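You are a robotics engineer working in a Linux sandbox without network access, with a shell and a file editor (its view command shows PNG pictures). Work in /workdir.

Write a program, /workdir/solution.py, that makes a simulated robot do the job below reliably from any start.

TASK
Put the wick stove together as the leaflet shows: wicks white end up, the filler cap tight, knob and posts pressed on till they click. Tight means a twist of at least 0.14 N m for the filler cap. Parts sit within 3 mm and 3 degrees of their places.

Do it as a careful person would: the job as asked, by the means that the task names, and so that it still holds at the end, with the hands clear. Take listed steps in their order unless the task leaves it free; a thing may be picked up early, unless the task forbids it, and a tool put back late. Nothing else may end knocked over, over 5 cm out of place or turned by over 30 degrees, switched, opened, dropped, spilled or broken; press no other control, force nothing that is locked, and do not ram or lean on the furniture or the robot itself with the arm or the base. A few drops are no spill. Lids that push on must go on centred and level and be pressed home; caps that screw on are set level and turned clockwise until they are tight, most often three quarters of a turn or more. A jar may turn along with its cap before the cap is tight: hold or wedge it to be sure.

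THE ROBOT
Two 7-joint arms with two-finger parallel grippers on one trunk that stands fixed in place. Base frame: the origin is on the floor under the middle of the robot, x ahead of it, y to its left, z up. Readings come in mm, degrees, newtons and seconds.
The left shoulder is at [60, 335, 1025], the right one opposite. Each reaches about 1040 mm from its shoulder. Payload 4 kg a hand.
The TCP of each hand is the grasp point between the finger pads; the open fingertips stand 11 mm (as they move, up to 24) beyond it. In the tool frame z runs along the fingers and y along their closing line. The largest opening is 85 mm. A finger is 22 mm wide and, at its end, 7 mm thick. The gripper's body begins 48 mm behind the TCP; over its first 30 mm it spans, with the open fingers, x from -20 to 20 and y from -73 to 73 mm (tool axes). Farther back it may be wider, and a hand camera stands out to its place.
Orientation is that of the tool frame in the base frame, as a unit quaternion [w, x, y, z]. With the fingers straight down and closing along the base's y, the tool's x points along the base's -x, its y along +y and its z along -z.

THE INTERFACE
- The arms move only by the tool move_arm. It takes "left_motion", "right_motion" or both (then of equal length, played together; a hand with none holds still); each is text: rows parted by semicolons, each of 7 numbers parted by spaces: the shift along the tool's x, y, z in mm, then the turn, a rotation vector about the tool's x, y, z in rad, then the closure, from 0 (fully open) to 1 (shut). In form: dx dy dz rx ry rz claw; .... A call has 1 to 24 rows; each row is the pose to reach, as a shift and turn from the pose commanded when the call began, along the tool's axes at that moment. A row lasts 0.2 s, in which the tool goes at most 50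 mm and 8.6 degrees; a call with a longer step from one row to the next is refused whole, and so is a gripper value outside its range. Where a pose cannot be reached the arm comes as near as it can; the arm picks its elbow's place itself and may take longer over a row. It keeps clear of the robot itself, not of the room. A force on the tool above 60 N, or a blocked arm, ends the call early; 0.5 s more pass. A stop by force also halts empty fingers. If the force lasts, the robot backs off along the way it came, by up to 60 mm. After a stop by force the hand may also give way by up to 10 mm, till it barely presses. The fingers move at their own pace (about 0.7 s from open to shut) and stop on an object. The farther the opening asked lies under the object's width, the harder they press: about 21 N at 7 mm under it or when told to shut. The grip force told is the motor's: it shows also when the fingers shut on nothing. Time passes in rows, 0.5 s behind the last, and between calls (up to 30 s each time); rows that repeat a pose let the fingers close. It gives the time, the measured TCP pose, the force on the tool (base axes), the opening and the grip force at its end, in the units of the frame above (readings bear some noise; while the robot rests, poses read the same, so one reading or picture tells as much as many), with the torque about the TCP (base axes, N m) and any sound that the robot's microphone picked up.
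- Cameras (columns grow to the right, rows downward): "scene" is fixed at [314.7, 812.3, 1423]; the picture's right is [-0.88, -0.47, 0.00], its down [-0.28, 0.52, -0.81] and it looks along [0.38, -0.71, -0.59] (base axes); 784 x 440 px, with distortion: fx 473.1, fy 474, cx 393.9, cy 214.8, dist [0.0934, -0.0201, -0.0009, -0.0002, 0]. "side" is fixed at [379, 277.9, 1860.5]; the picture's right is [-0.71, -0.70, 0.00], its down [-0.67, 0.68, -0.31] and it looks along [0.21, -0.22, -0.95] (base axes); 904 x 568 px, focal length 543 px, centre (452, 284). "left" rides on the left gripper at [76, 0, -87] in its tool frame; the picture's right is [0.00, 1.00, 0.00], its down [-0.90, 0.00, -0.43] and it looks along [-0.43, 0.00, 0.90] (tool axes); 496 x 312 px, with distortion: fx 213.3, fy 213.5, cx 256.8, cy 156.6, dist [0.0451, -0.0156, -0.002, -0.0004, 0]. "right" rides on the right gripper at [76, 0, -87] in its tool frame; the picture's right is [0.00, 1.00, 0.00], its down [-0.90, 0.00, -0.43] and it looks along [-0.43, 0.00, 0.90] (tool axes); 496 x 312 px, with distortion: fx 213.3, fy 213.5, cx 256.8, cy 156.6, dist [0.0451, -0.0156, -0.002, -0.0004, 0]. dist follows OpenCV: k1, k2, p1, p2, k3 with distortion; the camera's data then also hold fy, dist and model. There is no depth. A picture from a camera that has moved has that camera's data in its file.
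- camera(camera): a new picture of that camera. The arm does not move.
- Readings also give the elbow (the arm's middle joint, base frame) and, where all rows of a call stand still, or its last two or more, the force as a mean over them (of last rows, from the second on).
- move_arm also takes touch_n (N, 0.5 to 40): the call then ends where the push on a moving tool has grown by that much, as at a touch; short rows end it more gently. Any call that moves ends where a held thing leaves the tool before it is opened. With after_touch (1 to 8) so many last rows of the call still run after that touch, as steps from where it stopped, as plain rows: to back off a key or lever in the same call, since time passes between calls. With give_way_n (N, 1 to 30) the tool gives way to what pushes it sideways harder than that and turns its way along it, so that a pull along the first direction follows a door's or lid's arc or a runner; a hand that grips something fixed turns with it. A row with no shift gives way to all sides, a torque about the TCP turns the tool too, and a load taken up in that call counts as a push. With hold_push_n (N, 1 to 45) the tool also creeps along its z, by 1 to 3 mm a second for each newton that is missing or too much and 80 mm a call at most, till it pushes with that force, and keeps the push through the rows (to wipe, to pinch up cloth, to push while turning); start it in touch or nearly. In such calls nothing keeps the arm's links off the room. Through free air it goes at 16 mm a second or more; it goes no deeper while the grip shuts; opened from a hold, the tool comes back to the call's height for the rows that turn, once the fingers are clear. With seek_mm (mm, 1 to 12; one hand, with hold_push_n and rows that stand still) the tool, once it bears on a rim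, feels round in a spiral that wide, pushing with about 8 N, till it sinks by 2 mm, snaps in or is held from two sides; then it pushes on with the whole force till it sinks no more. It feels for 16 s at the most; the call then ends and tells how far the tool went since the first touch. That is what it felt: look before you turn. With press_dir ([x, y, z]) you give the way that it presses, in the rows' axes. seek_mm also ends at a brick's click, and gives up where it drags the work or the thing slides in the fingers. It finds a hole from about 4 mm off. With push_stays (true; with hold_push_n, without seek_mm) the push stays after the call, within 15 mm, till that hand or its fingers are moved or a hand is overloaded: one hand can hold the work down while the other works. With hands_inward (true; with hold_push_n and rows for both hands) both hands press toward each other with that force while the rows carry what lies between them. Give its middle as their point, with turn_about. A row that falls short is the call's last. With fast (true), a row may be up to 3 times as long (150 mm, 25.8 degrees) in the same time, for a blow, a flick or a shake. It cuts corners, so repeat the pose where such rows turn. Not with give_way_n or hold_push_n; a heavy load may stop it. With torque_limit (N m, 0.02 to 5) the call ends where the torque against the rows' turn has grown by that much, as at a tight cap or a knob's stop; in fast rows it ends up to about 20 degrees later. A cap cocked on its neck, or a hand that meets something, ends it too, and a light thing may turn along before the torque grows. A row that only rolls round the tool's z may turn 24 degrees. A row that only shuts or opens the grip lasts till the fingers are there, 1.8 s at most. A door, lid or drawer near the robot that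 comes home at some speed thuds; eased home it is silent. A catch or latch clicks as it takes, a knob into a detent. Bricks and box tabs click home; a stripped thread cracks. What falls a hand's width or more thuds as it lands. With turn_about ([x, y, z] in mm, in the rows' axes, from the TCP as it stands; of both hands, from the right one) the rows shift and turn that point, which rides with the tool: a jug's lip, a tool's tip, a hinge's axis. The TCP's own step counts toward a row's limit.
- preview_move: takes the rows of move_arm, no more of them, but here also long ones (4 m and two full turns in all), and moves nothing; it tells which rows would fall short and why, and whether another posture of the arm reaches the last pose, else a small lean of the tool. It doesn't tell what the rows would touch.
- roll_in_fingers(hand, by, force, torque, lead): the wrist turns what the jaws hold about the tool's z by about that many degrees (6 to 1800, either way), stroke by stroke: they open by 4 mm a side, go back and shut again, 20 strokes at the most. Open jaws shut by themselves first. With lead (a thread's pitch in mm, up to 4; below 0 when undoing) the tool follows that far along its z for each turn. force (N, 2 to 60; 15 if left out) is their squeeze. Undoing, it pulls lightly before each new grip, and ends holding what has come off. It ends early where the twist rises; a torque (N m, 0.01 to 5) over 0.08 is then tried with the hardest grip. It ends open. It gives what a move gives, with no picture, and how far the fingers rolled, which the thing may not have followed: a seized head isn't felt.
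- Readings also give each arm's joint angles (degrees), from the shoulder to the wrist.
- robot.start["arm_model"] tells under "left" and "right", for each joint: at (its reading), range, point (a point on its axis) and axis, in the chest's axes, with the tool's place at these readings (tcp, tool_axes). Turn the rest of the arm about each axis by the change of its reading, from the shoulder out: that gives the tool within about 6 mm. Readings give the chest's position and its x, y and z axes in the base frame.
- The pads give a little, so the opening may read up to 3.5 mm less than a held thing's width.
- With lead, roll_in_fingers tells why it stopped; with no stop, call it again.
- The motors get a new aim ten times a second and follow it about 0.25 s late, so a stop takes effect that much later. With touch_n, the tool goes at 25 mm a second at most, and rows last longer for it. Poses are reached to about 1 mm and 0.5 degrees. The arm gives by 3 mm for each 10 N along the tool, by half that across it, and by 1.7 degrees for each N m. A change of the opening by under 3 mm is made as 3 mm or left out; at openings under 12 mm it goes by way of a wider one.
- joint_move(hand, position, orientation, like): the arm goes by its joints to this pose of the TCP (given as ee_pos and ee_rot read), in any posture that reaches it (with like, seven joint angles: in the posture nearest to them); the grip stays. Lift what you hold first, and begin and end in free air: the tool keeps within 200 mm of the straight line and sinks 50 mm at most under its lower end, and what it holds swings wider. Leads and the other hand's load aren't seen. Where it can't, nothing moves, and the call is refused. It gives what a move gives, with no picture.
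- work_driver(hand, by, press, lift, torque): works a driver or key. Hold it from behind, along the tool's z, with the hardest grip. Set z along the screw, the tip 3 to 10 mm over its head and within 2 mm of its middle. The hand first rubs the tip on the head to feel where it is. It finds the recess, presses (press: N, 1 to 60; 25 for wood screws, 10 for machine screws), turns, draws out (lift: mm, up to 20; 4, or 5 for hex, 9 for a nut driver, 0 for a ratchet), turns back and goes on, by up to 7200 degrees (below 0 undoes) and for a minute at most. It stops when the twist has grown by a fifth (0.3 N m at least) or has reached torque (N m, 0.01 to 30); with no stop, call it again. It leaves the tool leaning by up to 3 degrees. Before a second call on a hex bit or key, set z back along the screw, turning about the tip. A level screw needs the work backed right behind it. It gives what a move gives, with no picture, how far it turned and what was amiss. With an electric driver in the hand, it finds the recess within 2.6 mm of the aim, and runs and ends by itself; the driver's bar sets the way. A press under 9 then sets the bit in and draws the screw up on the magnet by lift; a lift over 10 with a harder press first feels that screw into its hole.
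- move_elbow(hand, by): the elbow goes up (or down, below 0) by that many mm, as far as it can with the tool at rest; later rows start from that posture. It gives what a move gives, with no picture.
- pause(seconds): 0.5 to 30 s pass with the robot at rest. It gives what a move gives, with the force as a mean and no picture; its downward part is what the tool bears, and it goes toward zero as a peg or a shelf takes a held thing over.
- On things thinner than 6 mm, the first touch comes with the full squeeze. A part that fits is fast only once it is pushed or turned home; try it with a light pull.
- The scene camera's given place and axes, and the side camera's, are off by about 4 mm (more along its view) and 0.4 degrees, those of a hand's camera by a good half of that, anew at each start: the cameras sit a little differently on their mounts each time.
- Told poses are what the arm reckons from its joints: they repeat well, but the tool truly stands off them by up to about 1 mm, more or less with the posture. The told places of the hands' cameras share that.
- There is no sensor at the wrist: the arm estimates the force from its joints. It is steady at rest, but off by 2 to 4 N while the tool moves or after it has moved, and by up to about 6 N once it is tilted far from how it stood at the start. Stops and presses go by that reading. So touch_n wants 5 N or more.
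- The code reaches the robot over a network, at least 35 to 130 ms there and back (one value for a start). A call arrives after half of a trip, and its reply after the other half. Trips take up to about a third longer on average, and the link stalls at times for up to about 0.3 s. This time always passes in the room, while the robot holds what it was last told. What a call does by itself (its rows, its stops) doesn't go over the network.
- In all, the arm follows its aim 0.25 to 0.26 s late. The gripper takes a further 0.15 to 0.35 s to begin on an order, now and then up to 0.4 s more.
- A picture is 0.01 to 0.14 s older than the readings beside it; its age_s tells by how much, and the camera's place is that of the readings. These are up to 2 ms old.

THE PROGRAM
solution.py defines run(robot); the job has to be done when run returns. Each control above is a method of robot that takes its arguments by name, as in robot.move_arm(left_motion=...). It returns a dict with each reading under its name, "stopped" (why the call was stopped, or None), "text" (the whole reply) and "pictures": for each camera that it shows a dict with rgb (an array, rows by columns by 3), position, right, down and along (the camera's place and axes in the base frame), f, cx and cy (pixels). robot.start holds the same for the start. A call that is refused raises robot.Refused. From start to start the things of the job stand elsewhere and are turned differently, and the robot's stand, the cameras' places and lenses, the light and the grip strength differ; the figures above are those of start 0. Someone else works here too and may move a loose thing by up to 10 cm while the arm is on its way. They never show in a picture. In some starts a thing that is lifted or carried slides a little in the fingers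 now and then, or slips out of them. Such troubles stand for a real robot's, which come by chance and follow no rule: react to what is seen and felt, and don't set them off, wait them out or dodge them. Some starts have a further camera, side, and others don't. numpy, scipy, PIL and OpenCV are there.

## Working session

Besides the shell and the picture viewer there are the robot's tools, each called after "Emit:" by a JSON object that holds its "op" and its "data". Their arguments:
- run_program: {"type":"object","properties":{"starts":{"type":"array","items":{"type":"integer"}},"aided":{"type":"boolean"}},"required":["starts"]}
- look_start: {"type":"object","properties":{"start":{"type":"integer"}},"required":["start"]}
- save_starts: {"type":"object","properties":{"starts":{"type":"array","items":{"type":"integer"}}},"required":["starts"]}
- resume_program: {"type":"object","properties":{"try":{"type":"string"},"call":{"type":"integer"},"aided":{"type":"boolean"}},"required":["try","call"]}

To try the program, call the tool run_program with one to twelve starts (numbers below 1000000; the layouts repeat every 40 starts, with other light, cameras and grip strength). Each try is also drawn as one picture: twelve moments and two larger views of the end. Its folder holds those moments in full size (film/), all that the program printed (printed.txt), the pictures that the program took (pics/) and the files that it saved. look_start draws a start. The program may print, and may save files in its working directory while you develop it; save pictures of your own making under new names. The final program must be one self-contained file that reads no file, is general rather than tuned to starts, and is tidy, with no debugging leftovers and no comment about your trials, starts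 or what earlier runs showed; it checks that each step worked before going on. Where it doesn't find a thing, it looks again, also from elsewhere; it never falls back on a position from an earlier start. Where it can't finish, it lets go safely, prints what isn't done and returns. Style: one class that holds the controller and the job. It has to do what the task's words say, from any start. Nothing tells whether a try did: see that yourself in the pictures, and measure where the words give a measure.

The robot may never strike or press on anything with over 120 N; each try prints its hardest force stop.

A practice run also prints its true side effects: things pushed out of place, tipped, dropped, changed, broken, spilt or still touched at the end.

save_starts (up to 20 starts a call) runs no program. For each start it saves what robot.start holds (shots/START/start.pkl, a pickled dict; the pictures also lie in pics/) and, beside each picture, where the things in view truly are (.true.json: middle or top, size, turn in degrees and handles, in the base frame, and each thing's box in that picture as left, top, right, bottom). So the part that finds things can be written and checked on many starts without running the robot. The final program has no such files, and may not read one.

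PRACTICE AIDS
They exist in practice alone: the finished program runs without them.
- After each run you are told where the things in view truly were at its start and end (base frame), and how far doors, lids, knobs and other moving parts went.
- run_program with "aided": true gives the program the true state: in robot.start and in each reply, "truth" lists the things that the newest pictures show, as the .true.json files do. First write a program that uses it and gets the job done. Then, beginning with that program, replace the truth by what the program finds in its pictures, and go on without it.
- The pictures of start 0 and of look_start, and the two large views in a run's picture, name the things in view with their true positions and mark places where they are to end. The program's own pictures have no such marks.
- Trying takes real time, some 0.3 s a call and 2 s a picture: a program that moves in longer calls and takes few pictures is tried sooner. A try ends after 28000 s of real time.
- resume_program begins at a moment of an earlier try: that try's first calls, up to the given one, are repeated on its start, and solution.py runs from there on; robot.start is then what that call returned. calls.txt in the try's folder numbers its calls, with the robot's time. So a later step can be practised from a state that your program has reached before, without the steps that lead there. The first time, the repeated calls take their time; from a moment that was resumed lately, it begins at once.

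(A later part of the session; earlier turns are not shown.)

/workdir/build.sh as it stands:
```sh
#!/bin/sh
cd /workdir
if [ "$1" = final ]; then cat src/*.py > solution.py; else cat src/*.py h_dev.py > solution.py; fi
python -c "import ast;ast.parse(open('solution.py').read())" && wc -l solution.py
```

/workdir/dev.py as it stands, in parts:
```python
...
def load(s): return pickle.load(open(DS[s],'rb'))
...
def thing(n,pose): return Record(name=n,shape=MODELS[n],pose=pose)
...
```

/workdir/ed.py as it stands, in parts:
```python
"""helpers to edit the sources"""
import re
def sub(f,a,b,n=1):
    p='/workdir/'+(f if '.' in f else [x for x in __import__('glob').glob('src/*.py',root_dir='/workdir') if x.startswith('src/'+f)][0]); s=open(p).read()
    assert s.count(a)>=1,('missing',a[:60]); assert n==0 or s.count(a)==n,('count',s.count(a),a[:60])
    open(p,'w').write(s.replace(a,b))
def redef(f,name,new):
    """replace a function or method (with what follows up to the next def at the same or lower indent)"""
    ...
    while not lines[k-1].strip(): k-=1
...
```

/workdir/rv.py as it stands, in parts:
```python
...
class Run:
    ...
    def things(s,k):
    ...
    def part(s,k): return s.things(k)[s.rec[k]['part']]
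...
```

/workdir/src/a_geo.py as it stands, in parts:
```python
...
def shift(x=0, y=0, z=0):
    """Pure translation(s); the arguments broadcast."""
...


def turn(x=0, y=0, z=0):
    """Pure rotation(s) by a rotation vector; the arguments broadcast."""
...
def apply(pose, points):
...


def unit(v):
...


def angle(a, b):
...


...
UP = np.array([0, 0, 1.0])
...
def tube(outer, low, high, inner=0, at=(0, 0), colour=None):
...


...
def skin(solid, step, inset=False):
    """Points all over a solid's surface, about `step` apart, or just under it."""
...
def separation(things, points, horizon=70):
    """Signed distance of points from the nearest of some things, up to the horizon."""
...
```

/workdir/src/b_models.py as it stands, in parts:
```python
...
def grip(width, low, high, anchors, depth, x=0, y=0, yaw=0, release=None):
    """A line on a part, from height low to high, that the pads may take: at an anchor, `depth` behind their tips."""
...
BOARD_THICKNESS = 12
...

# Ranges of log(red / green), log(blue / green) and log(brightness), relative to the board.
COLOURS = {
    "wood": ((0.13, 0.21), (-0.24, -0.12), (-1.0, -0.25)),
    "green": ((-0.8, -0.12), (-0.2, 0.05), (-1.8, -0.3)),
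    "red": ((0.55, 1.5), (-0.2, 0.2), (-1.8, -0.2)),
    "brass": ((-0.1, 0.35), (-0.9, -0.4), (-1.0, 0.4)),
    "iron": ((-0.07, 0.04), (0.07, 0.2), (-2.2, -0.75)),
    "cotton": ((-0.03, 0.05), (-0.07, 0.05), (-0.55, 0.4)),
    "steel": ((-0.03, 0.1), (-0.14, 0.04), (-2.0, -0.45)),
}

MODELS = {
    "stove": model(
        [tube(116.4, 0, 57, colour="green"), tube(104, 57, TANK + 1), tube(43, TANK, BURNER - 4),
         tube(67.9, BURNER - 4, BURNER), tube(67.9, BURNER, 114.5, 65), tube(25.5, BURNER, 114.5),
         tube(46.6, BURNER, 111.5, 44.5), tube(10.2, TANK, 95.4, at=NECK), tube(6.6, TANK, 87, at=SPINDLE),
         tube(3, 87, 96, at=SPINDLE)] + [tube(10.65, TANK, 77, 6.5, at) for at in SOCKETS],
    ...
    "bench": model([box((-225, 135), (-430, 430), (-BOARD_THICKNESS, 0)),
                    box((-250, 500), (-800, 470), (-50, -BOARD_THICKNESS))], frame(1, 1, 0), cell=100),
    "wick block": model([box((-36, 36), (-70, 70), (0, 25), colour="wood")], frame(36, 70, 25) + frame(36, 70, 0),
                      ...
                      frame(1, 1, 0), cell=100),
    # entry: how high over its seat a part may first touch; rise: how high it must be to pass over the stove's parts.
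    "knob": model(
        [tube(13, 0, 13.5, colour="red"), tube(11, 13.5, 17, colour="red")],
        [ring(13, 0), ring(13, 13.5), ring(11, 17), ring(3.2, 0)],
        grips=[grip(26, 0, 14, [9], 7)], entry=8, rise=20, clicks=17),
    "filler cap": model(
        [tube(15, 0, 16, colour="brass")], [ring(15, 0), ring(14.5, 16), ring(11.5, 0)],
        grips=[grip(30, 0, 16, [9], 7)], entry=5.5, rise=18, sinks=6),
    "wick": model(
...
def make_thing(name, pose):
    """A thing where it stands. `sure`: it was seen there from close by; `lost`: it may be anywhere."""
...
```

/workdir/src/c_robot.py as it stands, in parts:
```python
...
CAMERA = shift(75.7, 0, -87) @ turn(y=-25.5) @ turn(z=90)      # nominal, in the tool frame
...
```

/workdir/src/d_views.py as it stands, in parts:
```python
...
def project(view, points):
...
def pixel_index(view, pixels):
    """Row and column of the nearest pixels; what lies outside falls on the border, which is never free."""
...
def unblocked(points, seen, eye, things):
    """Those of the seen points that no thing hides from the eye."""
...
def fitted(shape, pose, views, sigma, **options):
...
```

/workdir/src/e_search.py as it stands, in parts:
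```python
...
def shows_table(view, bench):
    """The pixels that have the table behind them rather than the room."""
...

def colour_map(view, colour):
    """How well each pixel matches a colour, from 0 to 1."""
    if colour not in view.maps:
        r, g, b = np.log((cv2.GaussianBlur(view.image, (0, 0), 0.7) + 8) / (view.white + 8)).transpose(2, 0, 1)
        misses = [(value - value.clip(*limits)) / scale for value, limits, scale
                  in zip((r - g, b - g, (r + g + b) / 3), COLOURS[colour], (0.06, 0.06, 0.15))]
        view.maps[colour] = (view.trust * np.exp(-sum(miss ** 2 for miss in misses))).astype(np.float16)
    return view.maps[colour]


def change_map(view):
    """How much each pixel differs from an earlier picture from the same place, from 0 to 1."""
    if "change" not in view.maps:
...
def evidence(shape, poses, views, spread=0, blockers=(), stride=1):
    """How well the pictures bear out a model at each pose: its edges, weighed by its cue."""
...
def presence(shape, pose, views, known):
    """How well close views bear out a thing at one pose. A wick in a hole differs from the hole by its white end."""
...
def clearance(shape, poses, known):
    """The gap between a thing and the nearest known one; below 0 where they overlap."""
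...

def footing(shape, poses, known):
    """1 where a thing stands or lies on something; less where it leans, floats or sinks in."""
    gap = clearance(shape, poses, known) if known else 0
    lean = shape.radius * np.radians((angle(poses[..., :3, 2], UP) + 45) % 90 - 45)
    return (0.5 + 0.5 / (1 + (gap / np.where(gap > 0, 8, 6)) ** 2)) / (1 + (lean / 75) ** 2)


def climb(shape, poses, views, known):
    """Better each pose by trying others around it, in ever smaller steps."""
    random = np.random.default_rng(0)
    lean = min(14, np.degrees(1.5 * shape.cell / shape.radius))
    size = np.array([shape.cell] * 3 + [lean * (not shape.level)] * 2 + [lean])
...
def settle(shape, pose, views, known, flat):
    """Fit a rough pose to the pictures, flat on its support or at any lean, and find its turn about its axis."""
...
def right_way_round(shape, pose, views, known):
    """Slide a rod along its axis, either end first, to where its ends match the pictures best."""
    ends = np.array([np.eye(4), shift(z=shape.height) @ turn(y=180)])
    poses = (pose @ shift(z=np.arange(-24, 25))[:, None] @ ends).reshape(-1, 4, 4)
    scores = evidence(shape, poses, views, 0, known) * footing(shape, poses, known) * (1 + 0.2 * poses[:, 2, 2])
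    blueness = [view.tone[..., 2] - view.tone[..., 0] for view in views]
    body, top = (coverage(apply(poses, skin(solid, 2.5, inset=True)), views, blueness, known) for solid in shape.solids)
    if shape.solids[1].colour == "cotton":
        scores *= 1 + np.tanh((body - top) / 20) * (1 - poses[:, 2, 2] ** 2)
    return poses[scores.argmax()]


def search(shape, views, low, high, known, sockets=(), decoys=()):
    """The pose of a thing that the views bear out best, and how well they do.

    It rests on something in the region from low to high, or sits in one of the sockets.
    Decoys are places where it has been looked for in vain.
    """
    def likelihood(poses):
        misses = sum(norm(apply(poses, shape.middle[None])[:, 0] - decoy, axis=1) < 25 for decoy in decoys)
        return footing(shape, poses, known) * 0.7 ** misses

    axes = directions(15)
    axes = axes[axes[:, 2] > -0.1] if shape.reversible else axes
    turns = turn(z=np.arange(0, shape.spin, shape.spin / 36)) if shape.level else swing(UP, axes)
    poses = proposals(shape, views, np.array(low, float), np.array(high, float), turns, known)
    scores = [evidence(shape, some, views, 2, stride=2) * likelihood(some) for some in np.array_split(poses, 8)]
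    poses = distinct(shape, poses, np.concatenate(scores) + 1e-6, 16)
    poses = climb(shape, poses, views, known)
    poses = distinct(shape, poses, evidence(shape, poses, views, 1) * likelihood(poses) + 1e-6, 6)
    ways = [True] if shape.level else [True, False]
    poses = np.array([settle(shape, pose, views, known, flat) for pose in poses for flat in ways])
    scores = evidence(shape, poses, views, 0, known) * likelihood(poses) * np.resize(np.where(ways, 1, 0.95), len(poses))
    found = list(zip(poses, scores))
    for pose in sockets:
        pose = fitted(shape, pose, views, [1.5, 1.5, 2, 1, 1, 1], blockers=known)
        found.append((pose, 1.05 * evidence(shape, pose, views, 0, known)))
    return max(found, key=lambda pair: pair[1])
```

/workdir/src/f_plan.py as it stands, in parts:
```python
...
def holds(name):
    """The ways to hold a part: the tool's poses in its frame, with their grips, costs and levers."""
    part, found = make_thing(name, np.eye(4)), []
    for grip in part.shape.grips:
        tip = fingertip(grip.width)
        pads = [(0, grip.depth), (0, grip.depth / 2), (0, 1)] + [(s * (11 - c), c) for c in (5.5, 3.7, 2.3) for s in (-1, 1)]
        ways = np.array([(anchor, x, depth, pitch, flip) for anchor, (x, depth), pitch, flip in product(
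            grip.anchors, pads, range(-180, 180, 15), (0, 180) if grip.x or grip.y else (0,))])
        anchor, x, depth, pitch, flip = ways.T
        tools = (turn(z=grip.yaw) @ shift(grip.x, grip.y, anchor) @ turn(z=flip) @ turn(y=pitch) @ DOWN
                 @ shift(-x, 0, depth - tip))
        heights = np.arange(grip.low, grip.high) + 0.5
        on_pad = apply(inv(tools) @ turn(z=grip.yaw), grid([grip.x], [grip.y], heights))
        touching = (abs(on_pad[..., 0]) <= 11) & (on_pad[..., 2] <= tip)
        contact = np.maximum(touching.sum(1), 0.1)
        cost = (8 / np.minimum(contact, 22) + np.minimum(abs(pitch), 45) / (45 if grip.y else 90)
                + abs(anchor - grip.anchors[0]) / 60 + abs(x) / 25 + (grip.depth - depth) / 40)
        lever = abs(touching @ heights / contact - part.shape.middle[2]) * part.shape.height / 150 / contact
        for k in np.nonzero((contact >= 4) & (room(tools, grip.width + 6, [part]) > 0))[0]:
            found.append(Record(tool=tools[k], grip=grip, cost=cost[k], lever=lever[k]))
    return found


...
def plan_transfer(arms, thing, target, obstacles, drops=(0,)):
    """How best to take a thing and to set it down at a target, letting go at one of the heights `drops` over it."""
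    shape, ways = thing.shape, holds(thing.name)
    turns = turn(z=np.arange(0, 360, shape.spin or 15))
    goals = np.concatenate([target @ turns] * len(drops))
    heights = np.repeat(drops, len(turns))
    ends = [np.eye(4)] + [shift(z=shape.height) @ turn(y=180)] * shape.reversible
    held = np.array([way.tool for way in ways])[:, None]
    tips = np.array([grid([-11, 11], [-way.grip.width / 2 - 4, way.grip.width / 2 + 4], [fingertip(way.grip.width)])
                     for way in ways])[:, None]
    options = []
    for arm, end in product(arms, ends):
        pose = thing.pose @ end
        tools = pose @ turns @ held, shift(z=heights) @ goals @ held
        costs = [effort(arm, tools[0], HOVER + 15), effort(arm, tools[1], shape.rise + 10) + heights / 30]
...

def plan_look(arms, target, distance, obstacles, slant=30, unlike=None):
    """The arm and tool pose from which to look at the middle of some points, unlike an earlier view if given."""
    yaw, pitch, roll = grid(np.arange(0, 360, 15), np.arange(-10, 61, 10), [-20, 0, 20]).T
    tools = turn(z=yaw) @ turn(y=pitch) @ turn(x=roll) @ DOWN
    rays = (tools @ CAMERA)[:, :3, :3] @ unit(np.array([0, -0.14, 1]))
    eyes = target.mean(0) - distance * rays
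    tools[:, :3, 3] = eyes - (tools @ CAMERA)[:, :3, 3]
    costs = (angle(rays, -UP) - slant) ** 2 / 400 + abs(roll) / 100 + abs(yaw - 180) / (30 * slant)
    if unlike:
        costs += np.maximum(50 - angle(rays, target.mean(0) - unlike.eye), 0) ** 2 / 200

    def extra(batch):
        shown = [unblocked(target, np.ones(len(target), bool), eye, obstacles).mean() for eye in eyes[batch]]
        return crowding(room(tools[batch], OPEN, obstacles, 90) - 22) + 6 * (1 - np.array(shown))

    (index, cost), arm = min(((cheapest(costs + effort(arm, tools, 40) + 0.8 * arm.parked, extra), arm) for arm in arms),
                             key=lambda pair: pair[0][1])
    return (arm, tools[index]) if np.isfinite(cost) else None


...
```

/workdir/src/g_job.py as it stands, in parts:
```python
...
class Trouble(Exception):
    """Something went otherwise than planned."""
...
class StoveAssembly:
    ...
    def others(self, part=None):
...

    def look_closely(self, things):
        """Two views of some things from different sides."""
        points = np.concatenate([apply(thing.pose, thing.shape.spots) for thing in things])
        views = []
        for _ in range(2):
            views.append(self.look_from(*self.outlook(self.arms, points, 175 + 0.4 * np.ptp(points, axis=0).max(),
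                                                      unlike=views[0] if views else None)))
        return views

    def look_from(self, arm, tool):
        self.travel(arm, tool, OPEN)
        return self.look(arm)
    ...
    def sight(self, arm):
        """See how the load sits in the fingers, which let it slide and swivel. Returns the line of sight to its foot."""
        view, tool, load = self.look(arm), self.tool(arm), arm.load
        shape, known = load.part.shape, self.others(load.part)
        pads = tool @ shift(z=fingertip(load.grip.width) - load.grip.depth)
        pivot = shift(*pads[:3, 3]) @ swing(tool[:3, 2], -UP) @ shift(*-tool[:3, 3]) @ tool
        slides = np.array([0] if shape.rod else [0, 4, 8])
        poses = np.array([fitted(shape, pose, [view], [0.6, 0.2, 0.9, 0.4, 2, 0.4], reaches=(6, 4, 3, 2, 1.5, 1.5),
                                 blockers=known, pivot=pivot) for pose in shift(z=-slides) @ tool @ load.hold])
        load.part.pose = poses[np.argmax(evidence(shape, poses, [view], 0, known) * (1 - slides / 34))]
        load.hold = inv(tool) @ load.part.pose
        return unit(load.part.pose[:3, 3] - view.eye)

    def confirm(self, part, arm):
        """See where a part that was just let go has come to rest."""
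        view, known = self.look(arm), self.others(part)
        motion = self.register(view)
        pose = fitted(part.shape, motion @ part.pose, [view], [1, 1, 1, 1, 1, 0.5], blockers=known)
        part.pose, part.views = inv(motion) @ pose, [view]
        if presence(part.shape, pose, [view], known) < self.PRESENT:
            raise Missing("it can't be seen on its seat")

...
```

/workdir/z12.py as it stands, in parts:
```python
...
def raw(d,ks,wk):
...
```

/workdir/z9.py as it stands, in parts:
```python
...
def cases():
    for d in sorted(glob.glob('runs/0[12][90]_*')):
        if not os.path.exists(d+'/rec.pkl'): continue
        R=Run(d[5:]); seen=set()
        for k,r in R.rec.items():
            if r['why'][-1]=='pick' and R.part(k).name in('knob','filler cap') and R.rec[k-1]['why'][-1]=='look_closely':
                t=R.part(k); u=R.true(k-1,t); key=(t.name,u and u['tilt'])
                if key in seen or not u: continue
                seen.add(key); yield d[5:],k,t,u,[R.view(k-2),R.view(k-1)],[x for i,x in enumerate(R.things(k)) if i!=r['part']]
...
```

View /workdir/v/a.png

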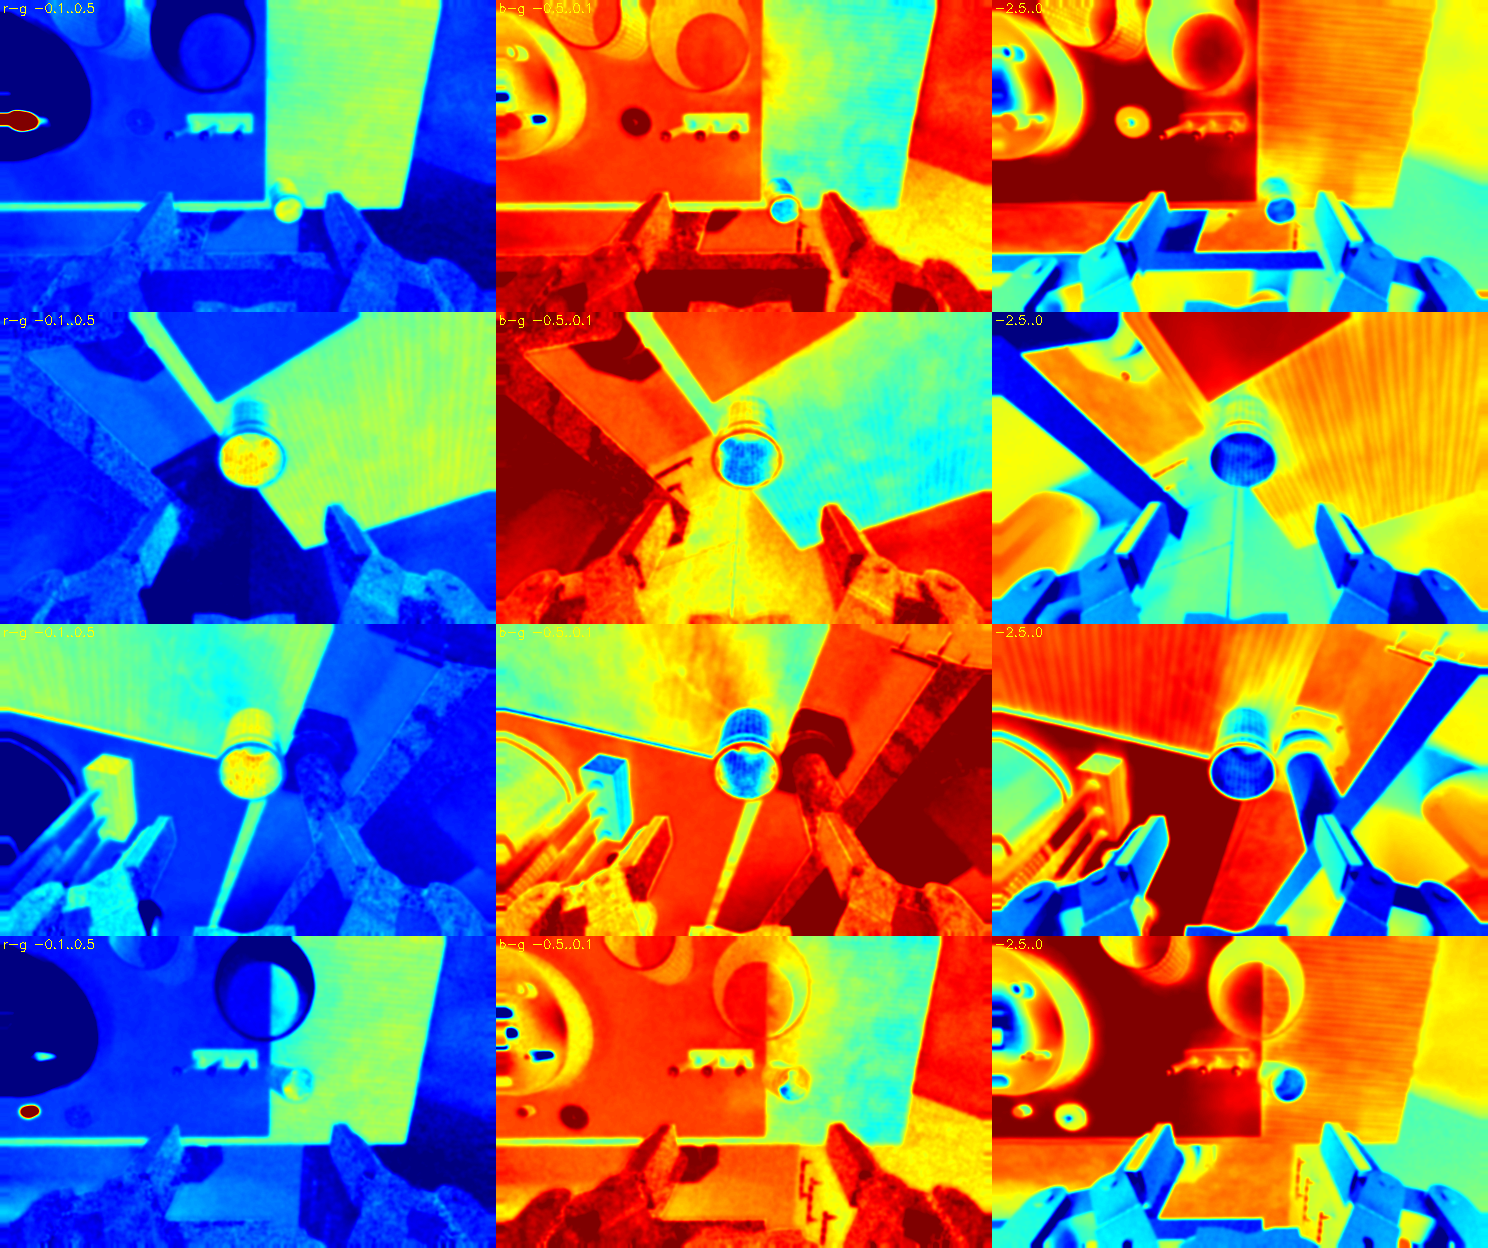

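```bash
cd /workdir; python - <<'E'
from ed import *
import re
p='src/b_models.py'; s=open(p).read()
a=s.index('# Ranges of log(red'); b=s.index('MODELS = {')
s=s[:a]+'''# Ranges of log(red / green), log(blue / green) and log(brightness), relative to the board.
# Steel mirrors what it stands on, so it has one range for the board and one for the table.
COLOURS = {
    "wood": [((0.13, 0.21), (-0.24, -0.12), (-1.0, -0.25))],
    "green": [((-0.8, -0.12), (-0.2, 0.05), (-1.8, -0.3))],
    "red": [((0.55, 1.5), (-0.2, 0.2), (-1.8, -0.2))],
    "brass": [((-0.1, 0.35), (-0.9, -0.4), (-1.0, 0.4))],
    "iron": [((-0.07, 0.04), (0.07, 0.2), (-2.2, -0.75))],
    "cotton": [((-0.03, 0.05), (-0.07, 0.05), (-0.55, 0.4))],
    "steel": [((-0.03, 0.1), (-0.14, 0.04), (-2.0, -0.45)), ((0.1, 0.4), (-0.45, -0.1), (-2.8, -1.25))],
}

'''+s[b:]
open(p,'w').write(s)
redef('e_','colour_map','''
def colour_map(view, colour):
    """How well each pixel matches a colour, from 0 to 1."""
    if colour not in view.maps:
        r, g, b = np.log((cv2.GaussianBlur(view.image, (0, 0), 0.7) + 8) / (view.white + 8)).transpose(2, 0, 1)
        values = (r - g) / 0.06, (b - g) / 0.06, (r + g + b) / 0.45
        misses = [sum((value - value.clip(low / scale, high / scale)) ** 2
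                      for value, (low, high), scale in zip(values, ranges, (0.06, 0.06, 0.15)))
                  for ranges in COLOURS[colour]]
        view.maps[colour] = (view.trust * np.exp(-np.min(misses, axis=0))).astype(np.float16)
    return view.maps[colour]
''')
redef('e_','colour_map','''
def colour_map(view, colour):
    """How well each pixel matches a colour, from 0 to 1."""
    if colour not in view.maps:
        r, g, b = np.log((cv2.GaussianBlur(view.image, (0, 0), 0.7) + 8) / (view.white + 8)).transpose(2, 0, 1)
        misses = [sum(((value - value.clip(*limits)) / scale) ** 2 for value, limits, scale
                      in zip((r - g, b - g, (r + g + b) / 3), ranges, (0.06, 0.06, 0.15)))
                  for ranges in COLOURS[colour]]
        view.maps[colour] = (view.trust * np.exp(-np.min(misses, axis=0))).astype(np.float16)
    return view.maps[colour]
''')
redef('b_','model','''
def model(solids, edges, cell=4, spin=0, level=False, reversible=False, rod=False, mouth=0,
          grips=(), entry=0, rise=0, drops=(0,), clicks=0, sinks=0):
    """A rigid thing. The sides of its coloured tubes count as edges, too.

    cell: the step in which it is searched for     spin: the turn after which it looks the same (0 if round)
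    level: it can only stand level                 reversible: its two ends are alike
    rod: it is thin and stands in holes            mouth: the radius within which its lower end is hollow
    entry: how high over its seat it may touch     rise: how high over its seat it clears the stove's parts
    drops: heights from which it may be let go     clicks: the height of its shoulder, if it is pressed home
    sinks: how far it goes down as it is screwed on
    """
    points = np.concatenate([skin(s, 2 * cell) for s in solids])
    centre = (points.min(0) + points.max(0)) / 2
    spots = np.concatenate([skin(s, cell, inset=True) for s in solids if s.colour == solids[0].colour or rod])
    spots = np.random.default_rng(0).permutation(spots)[:16 * cell - 20]
    return Record(solids=solids, edges=np.concatenate(edges), points=points, spots=spots, colour=solids[0].colour,
                  middle=centre, radius=norm(points - centre, axis=1).max(), height=points[:, 2].max(),
                  flip=shift(*centre) @ turn(y=180) @ shift(*-centre), cell=cell, spin=spin, level=level,
                  reversible=reversible, rod=rod, mouth=mouth, grips=grips, entry=entry, rise=rise, drops=drops,
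                  clicks=clicks, sinks=sinks)
''')
sub('b_','''    # entry: how high over its seat a part may first touch; rise: how high it must be to pass over the stove's parts.
''','')
sub('b_','grips=[grip(26, 0, 14, [9], 7)], entry=8','mouth=7, grips=[grip(26, 0, 14, [9], 7)], entry=8')
sub('b_','grips=[grip(30, 0, 16, [9], 7)], entry=5.5','mouth=11.5, grips=[grip(30, 0, 16, [9], 7)], entry=5.5')
sub('e_','''    ends = np.array([np.eye(4), shift(z=shape.height) @ turn(y=180)])
''','''    ends = np.array([np.eye(4), shape.flip])
''')
sub('f_','[shift(z=shape.height) @ turn(y=180)] * shape.reversible','[shape.flip] * shape.reversible')
sub('e_','''def search(shape''','''def wrong_way_round(shape, pose, views, known):
    """Whether the end of a knob or cap that should be hollow looks plain, or the other one hollow."""
    vote = 0
    for view, (z, outward) in product(views if shape.mouth else [], ((0, -1), (shape.height, 1))):
        face = apply(pose, skin(tube(shape.mouth, z, z), 1.5))
        facing = outward * pose[:3, 2] @ unit(view.eye - face.mean(0))
        index = pixel_index(view, project(view, face))
        if facing > 0.25 and unblocked(face, view.free[index], view.eye, known).all():
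            dark, bright = np.percentile(view.image[index].max(1) + 10, [8, 75])
            vote += outward * facing * (0.78 - dark / bright)
    return vote > 0


def search(shape''')
sub('e_','''    ways = [True] if shape.level else [True, False]
    poses = np.array([settle(shape, pose, views, known, flat) for pose in poses for flat in ways])
    scores = evidence(shape, poses, views, 0, known) * likelihood(poses) * np.resize(np.where(ways, 1, 0.95), len(poses))
    found = list(zip(poses, scores))
''','''    if not (shape.level or shape.reversible or shape.rod):
        poses = np.concatenate([poses, poses[:2] @ shape.flip])
    found = []
    for pose, flat in product(poses, [True] if shape.level else [True, False]):
        pose = settle(shape, pose, views, known, flat)
        doubt = (1 if flat else 0.95) * (0.7 if wrong_way_round(shape, pose, views, known) else 1)
        found.append((pose, doubt * evidence(shape, pose, views, 0, known) * likelihood(pose)))
''')
sub('e_','''norm(apply(poses, shape.middle[None])[:, 0] - decoy, axis=1) < 25''','''norm(apply(poses, shape.middle[None])[..., 0, :] - decoy, axis=-1) < 25''')
# looking
sub('f_','''def plan_look(arms, target, distance, obstacles, slant=30, unlike=None):
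    """The arm and tool pose from which to look at the middle of some points, unlike an earlier view if given."""''',
'''def plan_look(arms, target, distance, obstacles, slant=30, unlike=(), axis=None):
    """The arm and tool pose from which to look at the middle of some points.

    The view differs from earlier ones, most from the last, and shows an end of the axis if one is given.
    """''')
sub('f_','''    if unlike:
        costs += np.maximum(50 - angle(rays, target.mean(0) - unlike.eye), 0) ** 2 / 200
''','''    for view, least in zip(unlike[::-1], (50, 30, 30)):
        costs += np.maximum(least - angle(rays, target.mean(0) - view.eye), 0) ** 2 / 200
    if axis is not None:
        costs += 8 * np.maximum(0.55 - abs(rays @ axis), 0)
''')
redef('g_','outlook','''
    def outlook(self, arms, target, distance, *wishes):
        for extra in (0, 60, 140):
            found = plan_look(arms, target, distance + extra, self.others() + [self.backdrop], *wishes)
            if found:
                return found
        raise Trouble("it is out of the hands' sight")
''')
redef('g_','look_closely','''
    def look_closely(self, things):
        """Two views of some things from new sides."""
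        points = np.concatenate([apply(thing.pose, thing.shape.spots) for thing in things])
        axis = things[0].pose[:3, 2] if things[0].shape.mouth else None
        views = things[0].views[-1:]
        for _ in range(2):
            place = self.outlook(self.arms, points, 175 + 0.4 * np.ptp(points, axis=0).max(), 30, views, axis)
            views.append(self.look_from(*place))
        return views[-2:]
''')
# blind grasps
sub('f_','''        lever = abs(''','''        if part.shape.rod:
            slant = angle((tools @ CAMERA)[:, :3, 3], UP)
            cost += part.shape.height / 50 * np.maximum(1 - slant / 12, 0)      # the camera can't see its foot
        lever = abs(''')
sub('g_','''        slides = np.array([0] if shape.rod else [0, 4, 8])
        poses = np.array([fitted(shape, pose, [view], [0.6, 0.2, 0.9, 0.4, 2, 0.4], reaches=(6, 4, 3, 2, 1.5, 1.5),
''','''        blind = shape.rod and angle(view.eye - load.part.pose[:3, 3], UP) < 7
        sigma = [0.3, 0.2, 0.1, 0.2, 0.15, 0.4] if blind else [0.6, 0.2, 0.9, 0.4, 2, 0.4]
        slides = np.array([0] if shape.rod else [0, 4, 8])
        poses = np.array([fitted(shape, pose, [view], sigma, reaches=(6, 4, 3, 2, 1.5, 1.5),
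''')
sub('g_','''        if presence(part.shape, pose, [view], known) < self.PRESENT:
''','''        if not part.fast and presence(part.shape, pose, [view], known) < self.PRESENT:
''')
E
cat > z13.py <<'E'
exec(open('z9.py').read().split('def mouth')[0])
import sys
for i,(tag,k,t,u,V,known) in enumerate(cases()):
    if u['tilt']==0 and i%4: continue
    c=middle(t); P,sc=search(t.shape,V,np.r_[c[:2]-60,730],np.r_[c[:2]+60,742],known)
    print(tag,k,t.name[:4],u['tilt'],f"T{angle(P[:3,2],UP):.0f} vs old {angle(P[:3,2],t.pose[:3,2]):.0f} {sc:.2f}",flush=True)
E
cat > z14.py <<'E'
from z12 import *
S=np.array([564,130,742.]); known=[make_thing('stove',shift(*S)),make_thing('bench',shift(*S))]
sh=MODELS['inner chimney']
for ks in ((69,70),(79,80),range(71,79)):
    V=raw('runs/020_start2',ks,(5,6,7,8))
    if len(V)>2:
        for v in V: v.trust=np.where(shows_table(v,known[1]),1,0.4)
    P,sc=search(sh,V,[310,-420,730],[500,-250,742],known); print(apply(P,sh.middle[None]),angle(P[:3,2],UP),sc)
R=Run('020_start12'); k=129; t=R.part(128); V=[R.view(127),R.view(128)]; c=middle(t); known=[x for i,x in enumerate(R.things(128)) if i!=R.rec[128]['part']]
P,sc=search(t.shape,V,np.r_[c[:2]-60,730],np.r_[c[:2]+60,742],known); print(t.name,angle(P[:3,2],UP),sc)
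E
export OMP_NUM_THREADS=1; (python z13.py & python z14.py; wait)
```

```text
019_start0 11 knob 0 T0 vs old 0 0.54
019_start13 11 knob 0 T0 vs old 0 0.51
019_start21 11 knob 0 T1 vs old 1 0.49
019_start5 11 knob 86 T90 vs old 0 0.28
019_start9 11 knob 40 T40 vs old 174 0.35
019_start9 14 knob 90 T90 vs old 0 0.40
019_start9 20 fill 180 T180 vs old 0 0.31
019_start9 23 fill 90 T90 vs old 1 0.39
[[ 305.56 -396.1   761.1 ]] 84.22127198466023 0.23004131953858858
[[ 363.36 -335.97  768.85]] 0.8060015037730366 0.2270575092927189
[[ 359.23 -331.26  772.56]] 0.0036258279111168706 0.37716208087800573
pan support 0.003733109330777031 0.5757750340663136
020_start12 13 knob 0 T0 vs old 0 0.54
020_start27 13 knob 0 T0 vs old 0 0.51
020_start38 19 fill 180 T180 vs old 0 0.37
020_start38 22 fill 90 T90 vs old 177 0.34
020_start5 13 knob 86 T90 vs old 0 0.28
020_start5 19 fill 0 T0 vs old 2 0.39
020_start6 19 fill 28 T30 vs old 0 0.36
020_start9 13 knob 40 T39 vs old 1 0.38
020_start9 19 fill 180 T180 vs old 0 0.31
020_start9 22 fill 90 T90 vs old 0 0.38
```

```bash
cd /workdir; python - <<'E'
from ed import *
sub('b_','(-50, -BOARD_THICKNESS))]','(-400, -BOARD_THICKNESS))]')
redef('e_','footing','''
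def footing(shape, poses, known):
    """1 where a thing stands or lies on something; less where it leans, floats, sinks in or is off the table."""
    lean = shape.radius * np.radians((angle(poses[..., :3, 2], UP) + 45) % 90 - 45)
    upright = 1 / (1 + (lean / 75) ** 2)
    if not known:
        return upright
    gap = clearance(shape, poses, known)
    off = separation(known, apply(poses, shape.middle[None]) - 300 * UP, 1)[..., 0] > -6
    return upright * (0.5 + 0.5 / (1 + (gap / np.where(gap > 0, 8, 6)) ** 2)) * np.where(off, 0.5, 1)
''')
E
export OMP_NUM_THREADS=1; (python z14.py & python z5.py 8 020_start9 020_start38 020_start27; wait); ./build.sh
```

```text
[[ 354.03 -336.88  772.58]] 0.003627858128772508 0.1862721475072692
[[ 363.36 -335.97  768.85]] 0.8060015037730366 0.2270575092927189
[[ 359.23 -331.26  772.56]] 0.0036258279111168706 0.37716208087800573
pan support 0.003733109330777031 0.5757750340663136
020_start9  wick  0.49 post  0.36 heat  0.47/2 pan s 0.62/1 outer 0.40/3 inner 0.57/1 flame 0.58/1 fille 0.29/2 knob 0.48/2 47s
020_start38  wick  0.49 post  0.32 heat  0.47/2 pan s 0.67/2 outer 0.47/3 inner 0.51/2 flame 0.56/3 fille 0.33/2 knob 0.70/2 49s
020_start27  wick  0.51 post  0.33 heat  0.45/1 pan s 0.65/1 outer 0.46/1 inner 0.41/1 flame 0.62/1 fille 0.38/1 knob 0.67/1 49s
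1670 solution.py
```

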